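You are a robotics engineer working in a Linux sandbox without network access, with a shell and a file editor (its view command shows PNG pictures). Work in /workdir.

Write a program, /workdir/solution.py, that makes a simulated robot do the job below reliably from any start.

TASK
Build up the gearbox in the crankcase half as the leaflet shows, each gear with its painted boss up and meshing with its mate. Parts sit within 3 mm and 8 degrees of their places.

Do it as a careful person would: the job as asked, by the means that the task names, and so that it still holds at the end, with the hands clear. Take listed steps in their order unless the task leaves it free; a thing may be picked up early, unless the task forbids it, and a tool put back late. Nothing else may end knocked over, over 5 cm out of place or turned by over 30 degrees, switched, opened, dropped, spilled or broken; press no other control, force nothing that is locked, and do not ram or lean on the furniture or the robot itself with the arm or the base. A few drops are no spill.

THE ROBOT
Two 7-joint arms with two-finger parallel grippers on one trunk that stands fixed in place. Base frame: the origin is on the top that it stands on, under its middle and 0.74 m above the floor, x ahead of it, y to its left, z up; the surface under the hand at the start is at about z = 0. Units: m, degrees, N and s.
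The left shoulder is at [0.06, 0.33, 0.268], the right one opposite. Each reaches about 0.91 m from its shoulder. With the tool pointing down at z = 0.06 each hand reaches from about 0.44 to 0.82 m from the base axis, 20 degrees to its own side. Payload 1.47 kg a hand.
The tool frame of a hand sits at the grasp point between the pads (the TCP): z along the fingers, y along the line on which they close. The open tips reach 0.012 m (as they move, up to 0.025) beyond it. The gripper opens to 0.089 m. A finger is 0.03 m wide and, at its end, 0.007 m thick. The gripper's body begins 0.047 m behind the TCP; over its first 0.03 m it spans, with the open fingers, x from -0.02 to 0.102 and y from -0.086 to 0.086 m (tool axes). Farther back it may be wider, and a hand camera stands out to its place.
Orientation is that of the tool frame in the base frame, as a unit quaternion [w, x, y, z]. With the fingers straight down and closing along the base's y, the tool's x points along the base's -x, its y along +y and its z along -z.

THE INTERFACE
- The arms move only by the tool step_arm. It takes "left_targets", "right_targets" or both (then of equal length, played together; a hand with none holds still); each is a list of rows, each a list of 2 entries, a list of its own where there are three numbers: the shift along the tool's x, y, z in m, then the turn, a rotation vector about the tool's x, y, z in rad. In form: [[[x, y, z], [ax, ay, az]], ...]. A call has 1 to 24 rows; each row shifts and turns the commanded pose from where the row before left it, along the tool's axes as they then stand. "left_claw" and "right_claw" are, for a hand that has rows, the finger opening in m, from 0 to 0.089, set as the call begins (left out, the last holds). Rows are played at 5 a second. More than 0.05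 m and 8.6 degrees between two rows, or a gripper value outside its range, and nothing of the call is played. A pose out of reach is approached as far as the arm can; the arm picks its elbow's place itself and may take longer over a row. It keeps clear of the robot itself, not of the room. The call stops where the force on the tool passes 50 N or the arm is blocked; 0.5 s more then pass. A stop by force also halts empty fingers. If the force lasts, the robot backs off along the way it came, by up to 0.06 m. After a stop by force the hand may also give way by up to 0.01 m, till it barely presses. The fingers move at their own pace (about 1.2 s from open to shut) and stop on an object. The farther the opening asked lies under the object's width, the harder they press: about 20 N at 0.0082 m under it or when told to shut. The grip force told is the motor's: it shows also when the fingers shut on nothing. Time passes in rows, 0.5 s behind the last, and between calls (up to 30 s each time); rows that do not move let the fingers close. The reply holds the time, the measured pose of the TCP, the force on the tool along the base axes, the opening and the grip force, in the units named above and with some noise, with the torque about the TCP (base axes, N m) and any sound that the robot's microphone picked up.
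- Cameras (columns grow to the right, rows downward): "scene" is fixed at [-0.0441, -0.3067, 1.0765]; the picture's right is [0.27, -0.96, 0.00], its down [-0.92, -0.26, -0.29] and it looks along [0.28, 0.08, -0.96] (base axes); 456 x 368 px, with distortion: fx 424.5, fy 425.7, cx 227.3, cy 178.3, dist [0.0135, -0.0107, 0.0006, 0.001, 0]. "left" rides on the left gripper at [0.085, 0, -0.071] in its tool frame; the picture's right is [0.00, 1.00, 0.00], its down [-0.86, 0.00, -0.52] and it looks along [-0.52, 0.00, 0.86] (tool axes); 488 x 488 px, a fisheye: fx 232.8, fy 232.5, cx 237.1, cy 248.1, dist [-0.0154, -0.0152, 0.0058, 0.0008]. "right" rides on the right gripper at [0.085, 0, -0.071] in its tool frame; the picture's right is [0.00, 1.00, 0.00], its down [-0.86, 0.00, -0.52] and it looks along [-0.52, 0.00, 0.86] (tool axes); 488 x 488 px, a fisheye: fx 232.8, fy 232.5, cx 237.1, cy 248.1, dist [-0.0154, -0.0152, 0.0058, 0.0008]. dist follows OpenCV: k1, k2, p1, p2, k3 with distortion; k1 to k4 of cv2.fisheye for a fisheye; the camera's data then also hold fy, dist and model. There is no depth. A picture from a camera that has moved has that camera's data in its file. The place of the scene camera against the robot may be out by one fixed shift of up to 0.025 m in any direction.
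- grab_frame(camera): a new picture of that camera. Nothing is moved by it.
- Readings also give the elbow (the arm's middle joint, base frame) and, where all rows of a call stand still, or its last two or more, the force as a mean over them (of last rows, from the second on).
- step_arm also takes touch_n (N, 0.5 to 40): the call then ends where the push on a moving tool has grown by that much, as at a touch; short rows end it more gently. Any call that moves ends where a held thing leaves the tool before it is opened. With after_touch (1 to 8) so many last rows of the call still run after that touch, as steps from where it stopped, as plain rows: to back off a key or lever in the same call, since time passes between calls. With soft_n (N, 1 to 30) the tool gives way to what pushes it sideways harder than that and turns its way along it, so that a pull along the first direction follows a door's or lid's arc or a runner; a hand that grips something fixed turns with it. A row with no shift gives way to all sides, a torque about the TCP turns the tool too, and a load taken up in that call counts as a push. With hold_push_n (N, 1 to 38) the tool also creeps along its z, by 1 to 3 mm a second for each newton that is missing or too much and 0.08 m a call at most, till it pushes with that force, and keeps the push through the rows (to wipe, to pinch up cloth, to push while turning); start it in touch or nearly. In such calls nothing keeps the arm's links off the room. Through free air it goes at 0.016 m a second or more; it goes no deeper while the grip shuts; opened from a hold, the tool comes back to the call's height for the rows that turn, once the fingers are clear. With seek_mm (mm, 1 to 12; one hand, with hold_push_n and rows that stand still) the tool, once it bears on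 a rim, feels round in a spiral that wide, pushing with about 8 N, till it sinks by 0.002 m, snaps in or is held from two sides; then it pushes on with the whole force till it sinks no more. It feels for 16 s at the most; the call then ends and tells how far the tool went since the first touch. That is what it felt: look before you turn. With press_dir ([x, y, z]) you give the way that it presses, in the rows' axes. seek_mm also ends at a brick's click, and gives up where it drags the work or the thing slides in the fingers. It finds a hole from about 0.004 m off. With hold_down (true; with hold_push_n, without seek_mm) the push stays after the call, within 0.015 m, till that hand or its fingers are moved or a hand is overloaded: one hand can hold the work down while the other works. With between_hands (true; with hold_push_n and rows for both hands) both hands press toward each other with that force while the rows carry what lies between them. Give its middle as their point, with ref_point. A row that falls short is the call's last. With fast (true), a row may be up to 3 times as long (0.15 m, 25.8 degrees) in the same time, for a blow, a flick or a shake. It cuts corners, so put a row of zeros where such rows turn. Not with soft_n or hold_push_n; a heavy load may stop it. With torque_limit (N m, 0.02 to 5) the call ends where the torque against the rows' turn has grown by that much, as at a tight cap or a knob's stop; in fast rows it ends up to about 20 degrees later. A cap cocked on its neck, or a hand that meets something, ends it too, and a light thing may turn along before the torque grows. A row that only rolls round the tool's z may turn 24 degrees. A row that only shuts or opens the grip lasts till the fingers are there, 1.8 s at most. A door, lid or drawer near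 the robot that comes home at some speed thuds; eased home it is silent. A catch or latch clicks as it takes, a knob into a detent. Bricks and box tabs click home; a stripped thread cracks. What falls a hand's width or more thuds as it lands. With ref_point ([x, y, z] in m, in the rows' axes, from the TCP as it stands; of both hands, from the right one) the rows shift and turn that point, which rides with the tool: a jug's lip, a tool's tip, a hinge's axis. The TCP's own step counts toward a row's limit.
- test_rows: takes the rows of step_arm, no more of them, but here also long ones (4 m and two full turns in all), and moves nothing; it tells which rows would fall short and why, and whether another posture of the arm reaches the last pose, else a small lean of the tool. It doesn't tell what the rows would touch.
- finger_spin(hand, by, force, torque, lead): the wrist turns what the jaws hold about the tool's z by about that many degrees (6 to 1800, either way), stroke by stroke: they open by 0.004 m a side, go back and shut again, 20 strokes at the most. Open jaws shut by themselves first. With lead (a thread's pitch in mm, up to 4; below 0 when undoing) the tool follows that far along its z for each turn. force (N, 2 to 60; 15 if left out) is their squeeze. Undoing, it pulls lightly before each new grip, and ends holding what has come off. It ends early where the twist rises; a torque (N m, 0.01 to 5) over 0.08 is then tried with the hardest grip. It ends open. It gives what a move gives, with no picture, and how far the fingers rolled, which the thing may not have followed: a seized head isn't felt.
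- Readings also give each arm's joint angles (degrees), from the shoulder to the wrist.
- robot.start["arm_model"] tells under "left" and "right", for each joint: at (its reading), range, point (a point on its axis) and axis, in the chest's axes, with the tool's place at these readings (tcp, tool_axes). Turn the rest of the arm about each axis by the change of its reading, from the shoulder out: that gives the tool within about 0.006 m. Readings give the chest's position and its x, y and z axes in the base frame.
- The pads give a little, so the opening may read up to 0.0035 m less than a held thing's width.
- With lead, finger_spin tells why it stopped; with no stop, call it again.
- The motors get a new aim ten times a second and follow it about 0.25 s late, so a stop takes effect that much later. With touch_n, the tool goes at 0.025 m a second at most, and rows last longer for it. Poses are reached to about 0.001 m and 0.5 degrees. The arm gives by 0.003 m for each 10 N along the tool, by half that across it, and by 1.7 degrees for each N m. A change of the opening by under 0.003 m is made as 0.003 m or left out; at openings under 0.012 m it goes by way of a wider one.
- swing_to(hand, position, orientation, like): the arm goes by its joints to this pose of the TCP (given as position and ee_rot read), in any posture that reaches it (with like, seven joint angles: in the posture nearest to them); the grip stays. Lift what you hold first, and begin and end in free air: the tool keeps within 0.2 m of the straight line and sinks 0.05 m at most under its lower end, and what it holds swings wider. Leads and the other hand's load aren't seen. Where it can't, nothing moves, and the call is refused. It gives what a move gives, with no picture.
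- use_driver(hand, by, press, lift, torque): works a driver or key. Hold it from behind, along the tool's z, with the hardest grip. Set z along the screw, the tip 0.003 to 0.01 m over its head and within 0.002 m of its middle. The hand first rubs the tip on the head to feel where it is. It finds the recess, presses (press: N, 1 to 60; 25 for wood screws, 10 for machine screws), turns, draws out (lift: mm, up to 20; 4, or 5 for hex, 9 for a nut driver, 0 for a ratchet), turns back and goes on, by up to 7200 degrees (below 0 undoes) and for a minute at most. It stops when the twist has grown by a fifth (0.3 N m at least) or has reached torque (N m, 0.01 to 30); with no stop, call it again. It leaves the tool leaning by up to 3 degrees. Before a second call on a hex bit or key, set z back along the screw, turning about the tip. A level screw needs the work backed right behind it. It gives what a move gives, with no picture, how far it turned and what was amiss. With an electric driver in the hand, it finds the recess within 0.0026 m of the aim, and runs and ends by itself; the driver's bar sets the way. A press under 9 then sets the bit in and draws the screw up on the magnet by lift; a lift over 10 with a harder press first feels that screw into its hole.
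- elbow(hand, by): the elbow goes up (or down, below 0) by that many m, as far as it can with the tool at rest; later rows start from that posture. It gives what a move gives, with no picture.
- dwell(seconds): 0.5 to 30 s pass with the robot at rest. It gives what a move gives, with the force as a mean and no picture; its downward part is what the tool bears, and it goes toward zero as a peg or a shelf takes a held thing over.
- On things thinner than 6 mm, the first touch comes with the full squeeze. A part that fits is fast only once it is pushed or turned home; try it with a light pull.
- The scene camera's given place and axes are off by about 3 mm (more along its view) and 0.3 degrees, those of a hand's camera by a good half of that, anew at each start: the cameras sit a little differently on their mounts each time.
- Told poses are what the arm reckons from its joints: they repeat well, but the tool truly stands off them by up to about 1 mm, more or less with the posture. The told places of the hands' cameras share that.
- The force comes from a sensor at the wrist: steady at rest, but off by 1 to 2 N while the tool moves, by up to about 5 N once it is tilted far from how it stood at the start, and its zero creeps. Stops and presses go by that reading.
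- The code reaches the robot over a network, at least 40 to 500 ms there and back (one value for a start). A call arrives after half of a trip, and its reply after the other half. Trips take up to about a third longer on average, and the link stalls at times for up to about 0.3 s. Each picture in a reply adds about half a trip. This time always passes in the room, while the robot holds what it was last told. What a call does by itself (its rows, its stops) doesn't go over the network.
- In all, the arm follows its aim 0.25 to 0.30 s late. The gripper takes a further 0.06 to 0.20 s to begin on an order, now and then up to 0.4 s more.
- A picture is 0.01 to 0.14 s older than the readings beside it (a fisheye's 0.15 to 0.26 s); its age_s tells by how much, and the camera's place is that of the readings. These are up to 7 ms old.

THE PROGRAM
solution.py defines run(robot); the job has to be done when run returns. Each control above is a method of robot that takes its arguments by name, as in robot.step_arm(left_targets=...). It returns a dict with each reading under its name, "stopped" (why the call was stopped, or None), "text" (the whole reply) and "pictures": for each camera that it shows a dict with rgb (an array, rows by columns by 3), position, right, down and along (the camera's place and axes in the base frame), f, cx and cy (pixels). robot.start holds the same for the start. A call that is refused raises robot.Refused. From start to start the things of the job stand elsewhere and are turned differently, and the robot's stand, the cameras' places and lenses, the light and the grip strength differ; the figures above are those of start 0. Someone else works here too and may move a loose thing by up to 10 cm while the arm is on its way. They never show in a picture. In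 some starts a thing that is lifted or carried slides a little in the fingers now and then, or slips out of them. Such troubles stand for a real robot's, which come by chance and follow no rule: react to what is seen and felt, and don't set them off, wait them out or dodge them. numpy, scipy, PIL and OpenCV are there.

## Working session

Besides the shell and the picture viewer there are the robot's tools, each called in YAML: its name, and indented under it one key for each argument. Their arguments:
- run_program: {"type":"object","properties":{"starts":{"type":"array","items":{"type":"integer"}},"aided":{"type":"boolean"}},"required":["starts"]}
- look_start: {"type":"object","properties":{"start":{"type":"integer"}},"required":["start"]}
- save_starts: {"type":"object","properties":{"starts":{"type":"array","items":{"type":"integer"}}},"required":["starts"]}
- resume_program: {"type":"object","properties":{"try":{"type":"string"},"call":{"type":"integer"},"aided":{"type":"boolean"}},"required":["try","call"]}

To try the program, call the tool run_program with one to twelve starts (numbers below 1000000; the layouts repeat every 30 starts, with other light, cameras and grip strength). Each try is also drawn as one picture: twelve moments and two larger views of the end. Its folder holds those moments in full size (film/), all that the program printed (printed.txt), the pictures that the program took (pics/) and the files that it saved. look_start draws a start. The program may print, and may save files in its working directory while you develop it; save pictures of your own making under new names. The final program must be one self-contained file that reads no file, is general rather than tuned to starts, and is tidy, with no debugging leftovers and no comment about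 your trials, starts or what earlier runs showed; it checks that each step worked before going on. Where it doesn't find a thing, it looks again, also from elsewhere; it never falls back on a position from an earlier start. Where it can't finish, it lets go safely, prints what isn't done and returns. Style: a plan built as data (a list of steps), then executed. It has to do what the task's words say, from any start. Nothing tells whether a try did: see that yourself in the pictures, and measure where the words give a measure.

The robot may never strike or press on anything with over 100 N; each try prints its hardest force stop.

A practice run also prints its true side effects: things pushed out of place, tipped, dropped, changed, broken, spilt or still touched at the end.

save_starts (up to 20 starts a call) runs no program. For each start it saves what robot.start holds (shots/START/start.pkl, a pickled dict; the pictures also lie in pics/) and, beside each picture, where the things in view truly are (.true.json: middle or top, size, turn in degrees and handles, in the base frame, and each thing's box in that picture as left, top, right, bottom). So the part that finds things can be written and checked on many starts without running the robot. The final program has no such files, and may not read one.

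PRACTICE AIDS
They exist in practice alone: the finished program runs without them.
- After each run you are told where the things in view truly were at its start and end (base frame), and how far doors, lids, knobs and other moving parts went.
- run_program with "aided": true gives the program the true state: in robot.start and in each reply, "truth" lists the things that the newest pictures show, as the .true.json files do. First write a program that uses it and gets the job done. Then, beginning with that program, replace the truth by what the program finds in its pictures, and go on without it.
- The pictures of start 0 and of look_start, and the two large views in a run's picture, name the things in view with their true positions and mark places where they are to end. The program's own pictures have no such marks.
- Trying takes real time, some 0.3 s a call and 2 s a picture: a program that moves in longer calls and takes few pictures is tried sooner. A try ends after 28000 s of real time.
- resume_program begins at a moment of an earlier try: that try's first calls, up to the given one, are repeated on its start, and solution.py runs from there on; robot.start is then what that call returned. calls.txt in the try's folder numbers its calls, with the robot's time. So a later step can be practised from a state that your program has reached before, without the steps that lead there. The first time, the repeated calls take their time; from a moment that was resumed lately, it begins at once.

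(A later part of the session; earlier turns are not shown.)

```bash
cd /workdir && ls && wc -l src/*.py && cat build.sh && cat x_trace.py
```

```text
__pycache__
_a.py
ba.py
ba1.py
bk.sh
build.sh
cal.pkl
cam.py
d3.py
dev_collect.py
devlib.py
drops.pkl
dv.py
ed.py
find.pkl
held.pkl
loc.pkl
mont.py
old
pics
rp.py
runs
seat.pkl
shots
solution.py
src
start0
t24.pkl
t_c.py
t_case.py
t_chg.py
t_col.py
t_conf.py
t_dim.py
t_drop.py
t_find.py
t_find_show.py
t_fix.py
t_fix2.py
t_fix3.py
t_h.py
t_held.py
t_lay.py
t_loc.py
t_mem.py
t_moved.py
t_ov.py
t_plan.py
t_rank.py
t_seat.py
t_terms.py
tr.sh
truth.py
v
x_drop.py
x_exp.py
x_phys.py
x_phys2.py
x_phys3.py
x_phys4.py
x_trace.py
   136 src/00_head.py
    42 src/05_hand.py
   127 src/10_view.py
    85 src/20_fit.py
   114 src/25_case.py
   147 src/30_shapes.py
   109 src/32_room.py
   117 src/34_sight.py
   267 src/35_find.py
   156 src/40_arm.py
   226 src/50_grips.py
    66 src/60_plan.py
   244 src/70_bench.py
    92 src/75_choice.py
   333 src/80_job.py
  2261 total
#!/bin/bash
cd /workdir
if [ $# -gt 0 ]; then cat src/*.py "$@" > solution.py; else cat src/*.py | grep -v '^ *TRACE(' > solution.py; fi
python -m py_compile solution.py


# ======== dev tracing
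import pickle as _pk, time as _tm, builtins as _bi
np.set_printoptions(precision=2,suppress=True,linewidth=200)
_NAMES={s.shape:s.name.split("'s ")[-1].replace('far ','').replace('near ','') for s in PLAN}
_OUT=[];_EV=[]
def _p(*a):_OUT.append(' '.join(map(str,a)))
def print(*a):_p('>>>',f'[{len(_R.log)}]',*a);_bi.print(f'[{len(_R.log)}]',*a)
class _Log:
    def __init__(s,r):
        s.n=0;s.f=open('log.pkl' if type(r).__name__!='Replay' else '/dev/null','wb');_pk.dump(r.start,s.f)
    def append(s,x):s.n+=1;_pk.dump(x,s.f);s.f.flush()
    def __len__(s):return s.n
class _Rec:
    def __init__(s,r):s.r=r;s.start=r.start;s.Refused=r.Refused;s.log=_Log(r);s.t=0;s.truth=None
    def __getattr__(s,n):
        f=getattr(s.r,n)
        def g(**k):
            try:r=f(**k)
            except s.Refused as e:s.log.append((n,k,str(e)));_p('    REFUSED',n,str(e)[:200]);raise
            s.t=r.get('time_s',s.t)
            if n=='grab_frame':s.truth=r.get('truth')
            s.log.append((n,k,{a:b for a,b in r.items() if a!='truth' or n=='grab_frame'}))
            if r.get('stopped') and 'as much as was asked' not in r['stopped']:_p('    !',len(s.log),r['stopped'][:110])
            if n=='test_rows' and 'short' in r['text']:_p('    test:',r['text'][:200])
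            snd=[l for l in r.get('text','').split('\n') if 'sound' in l or 'heard' in l or 'microphone' in l]
            if snd:_p('    snd',len(s.log),snd[0][:100])
            return r
        return g
def _true(shape,near):
    key=_NAMES[shape].split();c=[t for t in (_R.truth or []) if all(k in t['name'] for k in key)]
    if not c:return ''
    t=min(c,key=lambda t:norm(1000*vec(*t['centre'])-near));return f"true d{(near-1000*vec(*t['centre'])).round(1)} t{t['tilt']}"
_P=lambda p:None if p is None else (p.at.copy(),p.axes.copy())
def _ev(tag,part,**k):
    b=_F.bench
    _EV.append(dict(k=len(_R.log),tag=tag,i=b.parts.index(part),name=_NAMES[part.shape],case=_P(b.case),parts=[(_P(p.pose),p.seated) for p in b.parts],mounts={a.side:(a.mount.copy(),a.white.copy()) for a in b.arms},**k))
def TRACE(tag,*a):
    h=f'  [{len(_R.log)}] {tag}'
    if tag=='carry':
        c=a[0];g=c.grip;_p(f"== {h} t{_R.t:.0f} {_NAMES[c.part.shape]} {'seat' if a[1] else 'ASIDE '+str((c.target.at-_F.bench.case.at).round())+f' t{between(c.target.axis,UP):.0f}'} {c.arm.side} cost {c.cost:.1f} grip w{g.width:.0f},{g.height:.1f},{g.tilt},{g.short:.1f},{g.roll} at {(c.part.middle-_F.bench.case.at).round()} lean {between(c.pick.axis,-UP):.0f} tilt {between(c.source.axis,UP):.0f} twist {c.arm.twist(c.pick):.0f}>{c.arm.twist(c.place):.0f}")
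    elif tag=='offers':pass
    elif tag=='review':
        if a[1]<.5:_p(h,_NAMES[a[0].shape],f'{a[1]:.2f}/{a[0].score:.2f}');_ev(tag,a[0])
    elif tag=='inspect':p,q,sc,cs=a;m=q.along(p.shape.height/2);_p(h,(m-p.middle).round(1),f'tilt {between(q.axis,UP):.1f} score {sc:.2f} {cs:.2f} was {p.score:.2f}',_true(p.shape,m));_ev(tag,p,pose=_P(q))
    elif tag=='closed':_p(h,f"gap {a[0].gap:.1f} force {a[0].read('finger_force')} off {a[1].local(a[0].tool.at).round(1)}")
    elif tag=='held':
        v,c,q,sc=a;sh=c.part.shape;a0=c.held;a1=v.tool.inverse()*q
        _p(h,(a1.along(sh.height/2)-a0.along(sh.height/2)).round(1),f'tilt {between(a0.axis,a1.axis):.1f} sc {sc:.2f}',_true(sh,q.along(sh.height/2)));_ev(tag,c.part,held=_P(a0),pose=_P(q),pick=_P(c.pick),grip={**vars(c.grip),'frame':_P(c.grip.frame)})
    elif tag in('down','seek','on','twist','push'):c=a[0];_p(h,f'left {a[1]:.1f} F',c.arm.read('contact_force'),'xy',(c.pose.at[:2]-c.target.at[:2]).round(1))
    elif tag=='seat':
        v,st,p,r,m,sh=a;k=m.argmax();home=st.home(_F.bench.case)
        _p(h,f'rise {r[k]} sc {m[k]:.2f} at0 {m[:7].max():.2f} share {sh:.2f}',_true(st.shape,home.along(st.shape.height/2)));_ev(tag,p,step=PLAN.index(st))
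    else:_p(h,*[np.round(x,2) if isinstance(x,(float,np.ndarray)) else x for x in a])
_run=run;_Fi=Fitter.__init__
def _init(s,b):
    global _F;_F=s;_Fi(s,b)
Fitter.__init__=_init
_loc=Bench.locate
def _locate(s,h,v,*a):
    was=[p for p in s.parts if not p.pose];r=_loc(s,h,v,*a)
    _p(f'  [{len(_R.log)}] locate','; '.join(f"{_NAMES[p.shape]} {p.score:.2f}"+(f" {p.middle.round()} t{between(p.pose.axis,UP):.0f} {_true(p.shape,p.middle)}" if len(was)<5 else '') if p.pose else 'MISSING '+_NAMES[p.shape] for p in was if len(was)<5 or p.score<.6))
    if was:_ev('locate',was[0],was=[s.parts.index(p) for p in was],views=len(v))
    return r
Bench.locate=_locate
_sa=Bench.search_all
def _search_all(s):
    _search_all.n+=1
    if _search_all.n>1:raise StopIteration
    _sa(s)
Bench.search_all=_search_all
def run(robot):
    global _R;_R=_Rec(robot);t=_tm.process_time()
    _search_all.n=0
    try:_run(_R)
    except StopIteration:print('dev stop')
    finally:
        open('trace.txt','w').write('\n'.join(_OUT)+'\n')
        _pk.dump(_EV,open('events.pkl','wb'))
_sc=Bench.search_changes
def _search_case(s):
    was=[p for p in s.parts if p.sought];k0=len(_R.log)
    if was:_ev('case',was[0],was=[s.parts.index(p) for p in was],k1=k0)
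    _sc(s)
    _p(f'  [{len(_R.log)}] changes','; '.join(f"{_NAMES[p.shape]} {p.score:.2f} {(p.middle-s.case.at).round()} t{between(p.pose.axis,UP):.0f} {_true(p.shape,p.middle)}" if p.pose else 'MISSING '+_NAMES[p.shape]+' '+_true(p.shape,s.case.at) for p in was))
Bench.search_changes=_search_case
```

```bash
cd /workdir && cat src/80_job.py
```

```text
# ---------------------------------------------------------------- fitting the parts

ATTEMPTS = 12
TAMPING_GAP = 20
MOST_SLIDE = 40
MADE_OUT = 0.4


class Fitter:
    """Carries out the plan's steps."""

    def __init__(self, bench):
        self.bench = bench

    def fit(self, step):
        """Fits one part, with fresh attempts after setbacks. Tells whether it sits."""
        self.bench.doubted.clear()
        for _ in range(ATTEMPTS):
            try:
                self.let_go()
                if part := self.recover(step) or self.advance(step):
                    self.confirm(step, part)
                    return True
            except Setback as setback:
                print(f"{step.name}: {setback}")
        return False

    def recover(self, step):
        """Looks for the parts that are sought, ever more widely. Gives the step's part if that is at its seat."""
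        bench, home = self.bench, step.home(self.bench.case)
        lost = [part for part in bench.parts if not part.pose and part.lost_at is not None]
        for part in lost:
            if part.shape is step.shape and norm((part.lost_at - home.at)[:2]) < 40:
                rise, score = bench.look_at_seat(step, part)
                if score > SEATED + 0.06 + 0.01 * rise:
                    part.find(home.shifted(rise * UP), score)
                    part.sought = False
                    return part
        for part in lost:
            spot, part.lost_at = part.lost_at, None
            if part.sought:
                bench.search_round(spot)
        if any(part.sought for part in lost) or not bench.loose(step.shape):
            bench.search_changes()
        if all(part.sought and part.refuted for part in bench.loose(step.shape)):
            bench.search_all()
        for part in bench.loose():
            part.sought = False
        return None

    def advance(self, step):
        """Makes one carry toward a step's end. Gives the part if it has been put in its seat."""
        home = step.handed_in(self.bench.case)
        carry = self.choose(step.shape, home)
        TRACE("carry", carry, carry.target is home)
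        try:
            self.pick(carry)
            if carry.target.at[2] > IN_THE_AIR:
                carry = self.hand_over(carry, home)
            if carry.target is not home:
                return self.set_down(carry)
            self.insert(step, carry)
        except Setback as setback:
            carry.part.mishaps[carry.arm, carry.grip] += setback.blame
            raise
        return carry.part

    def choose(self, shape, home):
        """The next carry for one of the parts of a shape."""
        bench = self.bench
        parts = [part for part in bench.loose(shape) if norm((part.middle - home.at)[:2]) < 15] or bench.loose(shape)
        if carry := Choice(bench, home).best(parts):
            return carry
        for part in parts:
            part.refute()
        raise Setback("no grip on it is in reach" if parts else "it is nowhere to be seen")

    def hand_over(self, give, home):
        """Holds the part out, and lets the other hand take it. Gives that hand's carry."""
        bench, giver, part = self.bench, give.arm, give.part
        bench.travel(giver, give.placing(give.target))
        views, part.pose = [giver.look()], give.pose
        for _ in range(3):
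            if not self.see_held(give, *views):
                raise Setback("it cannot be made out in the fingers")
            if len(views) > 1 and between(give.pose.axis, part.pose.axis) < 7:
                break
            part.pose = give.pose
            if not (take := Choice(bench, home).taken_over(give)):
                raise Setback("the other hand cannot take it over")
            bench.travel(take.arm, take.pick.shifted(-80 * take.pick.axis), take.grip.opening)
            views.append(take.arm.look())
            give.check()
        TRACE("carry", take, take.target is home)
        pick, part.pose = moved_with(take.pick, part.pose, give.pose, not part.shape.round), give.pose
        self.grip(take, pick)
        self.release(give)
        giver.move(giver.tool.shifted(-70 * giver.tool.axis))
        take.check()
        return take

    def pick(self, carry):
        """Looks at the part from two sides, grips it and lifts it."""
        bench, part, arm, shape, grip = self.bench, carry.part, carry.arm, carry.part.shape, carry.grip
        side = lean_and_side(carry.pick.axes)[1] - 80 * np.sign(arm.twist(carry.pick))
        overview = bench.view_from(arm, vec(*part.middle[:2], max(LOOK_HEIGHT - 40, part.solid.high[2] + 110)), side)
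        if not bench.review([overview], part.middle):
            raise Setback("something is not where it was", 0)
        bench.travel(arm, stood_off(carry.pick, part, grip.width), grip.opening)
        close_up = arm.look()
        pose, score = either_way(shape, carry.source, [overview, close_up], bench.solids(part))
        close = Sight(shape, pose, close_up, bench.solids(part))
        TRACE("inspect", part, pose, score, rate([close], [pose])[0])
        if score < part.bar or close.share > 0.5 and rate([close], [pose])[0] < part.bar - 0.1:
            part.refute()
            raise Setback("it is not where it was", 0.2)
        part.pose = pose
        pick = moved_with(carry.pick, carry.source, pose, not shape.round)
        if norm(pose.at - carry.source.at) > 6 or between(pick.axis, carry.pick.axis) > 7:
            raise Setback("it lies otherwise than it seemed", 0.2)
        self.grip(carry, pick)
        stopped = arm.move(arm.tool.shifted(25 * UP), 5, touch_n=10)
        carry.check()
        if stopped:
            arm.move(pick, 3, touch_n=4)
            self.release(carry)
            raise Setback("it is caught on something")

    def grip(self, carry, pick):
        """Goes down over the part by feel, and shuts the fingers on it."""
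        part, arm, grip = carry.part, carry.arm, carry.grip
        above = stood_off(pick, part, grip.width)
        arm.move(above.shifted(14 * pick.axis))
        arm.move(pick.shifted(grip.sink * pick.axis), 1.5 if grip.sink else 4, touch_n=4)
        if (pick.at - arm.tool.at) @ pick.axis > 2.5:
            arm.move(above, 10)
            raise Setback("the fingers met something")
        arm.set_fingers(grip.width - grip.squeeze)
        TRACE("closed", arm, pick)
        if not arm.pinches(grip.width):
            arm.set_fingers(max(arm.gap + grip.play, grip.opening))
            arm.move(above, 10)
            part.refute()
            raise Setback("the fingers did not close on it")
        carry.grasp(part.pose)

    def see_held(self, carry, *views):
        """Measures how the part lies in the fingers, as it may have slid or swung. Tells whether it is made out.

        A short part that hangs level in a good grip hardly swings before it has borne on something.
        """
        shape, tool = carry.part.shape, carry.arm.tool
        solids = self.bench.solids(carry.part)

        def sights_at(pose):
            return [Sight(shape, pose, view, solids + [hand_solid(tool, carry.arm.gap)] * (view is not views[0])) for view in views]

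        expected, pinch = tool * carry.held, tool(carry.pinch)
        steady = shape.height <= 20 and carry.grip.cost < 2 and carry.source.axis[2] * expected.axis[2] > 0.99 and not carry.borne
        downs = [tool.axes @ unit(-UP @ pose.axes * (1, 0, 1)) for pose in (tool, carry.pick)]
        slips = list(itertools.product(downs, range(-3, int(min(shape.height + 8, MOST_SLIDE))), (0, -1, 1)))
        poses, odds = [], []
        for angle in 0, -5, 5, -11, 11, -18, 18, -26, 26, -35, 35, -45, 45:
            swung = expected.turned(turn(tool.axes[:, 1], angle), pinch)
            poses += [swung.shifted(slide * down + aside * np.cross(tool.axes[:, 1], down)) for down, slide, aside in slips]
            odds += [0.002 * abs(slide) + 0.03 * abs(aside) + (0.08 if steady else 0.01) * np.sqrt(abs(angle))
                     for _, slide, aside in slips]
        pose = poses[(rate(sights_at(expected), poses) - odds).argmax()]
        sights = sights_at(pose)
        pose, _ = fit_pose(sights, pose, (1, 0.3, 1, 0.5, 0.7 if steady else 2, 0.1), axes=tool.axes)
        score = max(sight.rate(pose.at[None], pose.axes[None])[0] for sight in sights)
        TRACE("held", views[0], carry, pose, score)
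        if score > MADE_OUT:
            carry.held = tool.inverse() * pose
        return score > MADE_OUT

    def see_mouth(self, step, carry, view):
        """The part's pose at home and where it enters its seat, as a view from close by shows them."""
        bench = self.bench
        home = step.home(bench.case_in(view, carry.arm))
        mouth = at_height(home, step.mouth)
        for shaft in bench.parts:
            if shaft.shape is step.shaft:
                solids = bench.solids(shaft, carry.part) + [Part(step.shape, carry.pose).solid]
                pose, _ = fit_pose([Sight(shaft.shape, shaft.pose, view, solids)], shaft.pose, (1, 1, 0.01, 1, 1, 0.01))
                mouth = Pose(vec(*pose.along(shaft.shape.height)[:2], step.mouth), home.axes)
        TRACE("mouth", home.at - step.home(bench.case).at, mouth.at - at_height(home, step.mouth).at)
        return home, mouth

    def insert(self, step, carry):
        """Brings the part over its seat, aims by sight, lowers it by feel and lets go of it."""
        bench, arm, hover = self.bench, carry.arm, 20 if step.shaft else 30
        for _ in range(4):
            over = carry.placing(at_height(carry.target, step.mouth + hover))
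            toward_camera = unit((over(CAMERA_IN_TOOL) - carry.target.at) * (1, 1, 0))
            bench.travel(arm, over.shifted(-30 * toward_camera) if step.shaft else over)
            view = arm.look()
            if not self.see_held(carry, view):
                raise Setback("it cannot be made out in the fingers")
            place, solids = carry.placing(carry.target), bench.solids(carry.part)
            if between(place.axis, over.axis) > 8 or gaps_along(solids, hand_points(carry.grip.opening), [place]).min() < -1.5:
                if not carry.divert([carry.target], solids):
                    raise Setback("it has shifted too far in the fingers")
                continue
            home, mouth = self.see_mouth(step, carry, view)
            arm.move(at_height(carry.placing(mouth), max(arm.tool.at[2], carry.placing(mouth).at[2] + 14)))
            if self.lower(step, carry, mouth, home):
                carry.part.pose = home
                return self.release(carry)
            arm.move(arm.tool.shifted((step.mouth + hover - carry.pose.at[2]) * UP), 5, touch_n=15)
            carry.check()
        raise Setback("it does not go in")

    def lower(self, step, carry, mouth, home):
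        """Lowers the part till it bears; feels for the hole on a rim, and turns a gear till its teeth mesh."""
        arm, depth, carry.borne = carry.arm, step.mouth - step.foot, True

        def left():
            carry.check()
            return carry.pose.at[2] - step.foot

        if not arm.move(carry.placing(mouth.shifted(6 * UP)), 5, touch_n=4):
            way = straight(arm.tool, carry.placing(mouth.shifted(-min(6, depth) * UP)), 4)
            way += straight(way[-1], carry.placing(home.shifted(-2 * UP)), 5)
            arm.play(arm.rows(way), touch_n=3)
        TRACE("down", carry, left())
        if left() > depth - 3:
            arm.press(3)
        if left() > depth - min(3, depth / 4):
            arm.press(5, seek_mm=3)
            TRACE("seek", carry, left())
        if 10 < left() < depth - 2:
            arm.move(arm.tool.shifted(-(left() + 2) * UP), 5, touch_n=6)
            TRACE("on", carry, left())
        for sense in (1, -1, -1, 1) if step.shaft and step.shape.teeth else ():
            if 3 < left() < depth - 10:
                arm.press(3, [arm.tool.turned(turn(UP, sense * angle), carry.pose.at) for angle in range(2, 25, 2)])
                TRACE("twist", carry, left())
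        if step.tamped:
            return left() < depth + 4
        arm.press(step.push)
        TRACE("push", carry, left())
        if 2 < left() < 0.6 * depth:
            self.see_held(carry, arm.look())
        return left() < 0.6 * depth

    def release(self, carry):
        """Opens the fingers and draws them off the part."""
        arm = carry.arm
        arm.set_fingers(carry.grip.opening)
        arm.carry = None
        arm.move(stood_off(arm.tool, carry.part, carry.grip.width), 10)

    def tamp(self, step):
        """Pushes a part home with the finger tips, after rubbing it round if it stands proud."""
        bench, top = self.bench, step.home(self.bench.case).along(step.shape.height + tip_reach(TAMPING_GAP))
        arm = min(bench.arms, key=lambda arm: norm(arm.tool.at - top))
        home = upright_tool(top, lean_and_side(arm.tool.axes)[1])
        bench.travel(arm, home.shifted(16 * UP), TAMPING_GAP)
        arm.move(home.shifted(-2 * UP), 3, touch_n=3)
        TRACE("tamp", arm.tool.at - top)
        if arm.tool.at[2] > top[2] + 1.5:
            arm.press(4, [arm.tool.shifted(2 * np.sin(np.radians(angle / 4)) * heading(angle)) for angle in range(30, 721, 30)])
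        arm.press(step.push)
        TRACE("tamp", arm.tool.at - top)
        arm.move(home.shifted(30 * UP))

    def confirm(self, step, part):
        """Checks by sight that the part sits at home."""
        if step.tamped:
            self.tamp(step)
        rise, score = self.bench.look_at_seat(step, part)
        if score < SEATED + 0.01 * max(rise - 4, 0):
            part.lose(part.middle)
            raise Setback("it is not to be seen at its seat")
        part.seated = rise < 4
        part.pose = step.home(self.bench.case).shifted(0 if part.seated else rise * UP)
        part.expect(score)
        if not part.seated:
            raise Setback(f"it stands {rise} mm proud")

    def set_down(self, carry):
        """Puts the part down at its target, by feel."""
        arm = carry.arm
        self.bench.travel(arm, carry.placing(carry.target.shifted(30 * UP)))
        self.see_held(carry, arm.look())
        arm.move(at_height(carry.placing(carry.target), max(arm.tool.at[2], carry.placing(carry.target).at[2] + 14)))
        if not arm.move(carry.placing(carry.target.shifted(5 * UP)), 5, touch_n=4):
            arm.move(carry.placing(carry.target.shifted(-4 * UP)), 1.5, touch_n=2)
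        carry.check()
        carry.part.pose = carry.target
        carry.part.mishaps.clear()
        self.release(carry)

    def let_go(self):
        """Puts aside what a hand still holds after a setback: upright if it can, else as it lay."""
        for carry in [arm.carry for arm in self.bench.arms if arm.carry]:
            carry.check()
            carry.part.pose, solids = carry.pose, self.bench.solids(carry.part)
            if not any(carry.divert(self.bench.free_places(carry.part, axes), solids) for axes in (np.eye(3), carry.source.axes)):
                carry.target, carry.place = carry.source, carry.pick
            self.set_down(carry)

    def finish(self):
        """Leaves the hands empty and clear of the work."""
        for _ in range(3):
            try:
                self.let_go()
                for arm in self.bench.arms:
                    self.bench.travel(arm, arm.rest)
                return
            except Setback as setback:
                print(setback)


def stood_off(tool, part, opening):
    """The tool drawn back along itself till the finger tips are well clear of a part."""
    return tool.shifted((tool.local(part.pose(part.shape.skin))[:, 2].min() - tip_reach(opening) - 22) * tool.axis)


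def run(robot):
    bench = Bench(robot)
    fitter, undone = Fitter(bench), list(PLAN)
    try:
        bench.survey()
        while undone and fitter.fit(undone[0]):
            undone.pop(0)
    except Setback as setback:
        print(setback)
    fitter.finish()
    print("Not done: " + ", ".join(step.name for step in undone) if undone else "The gearbox is built up.")
```

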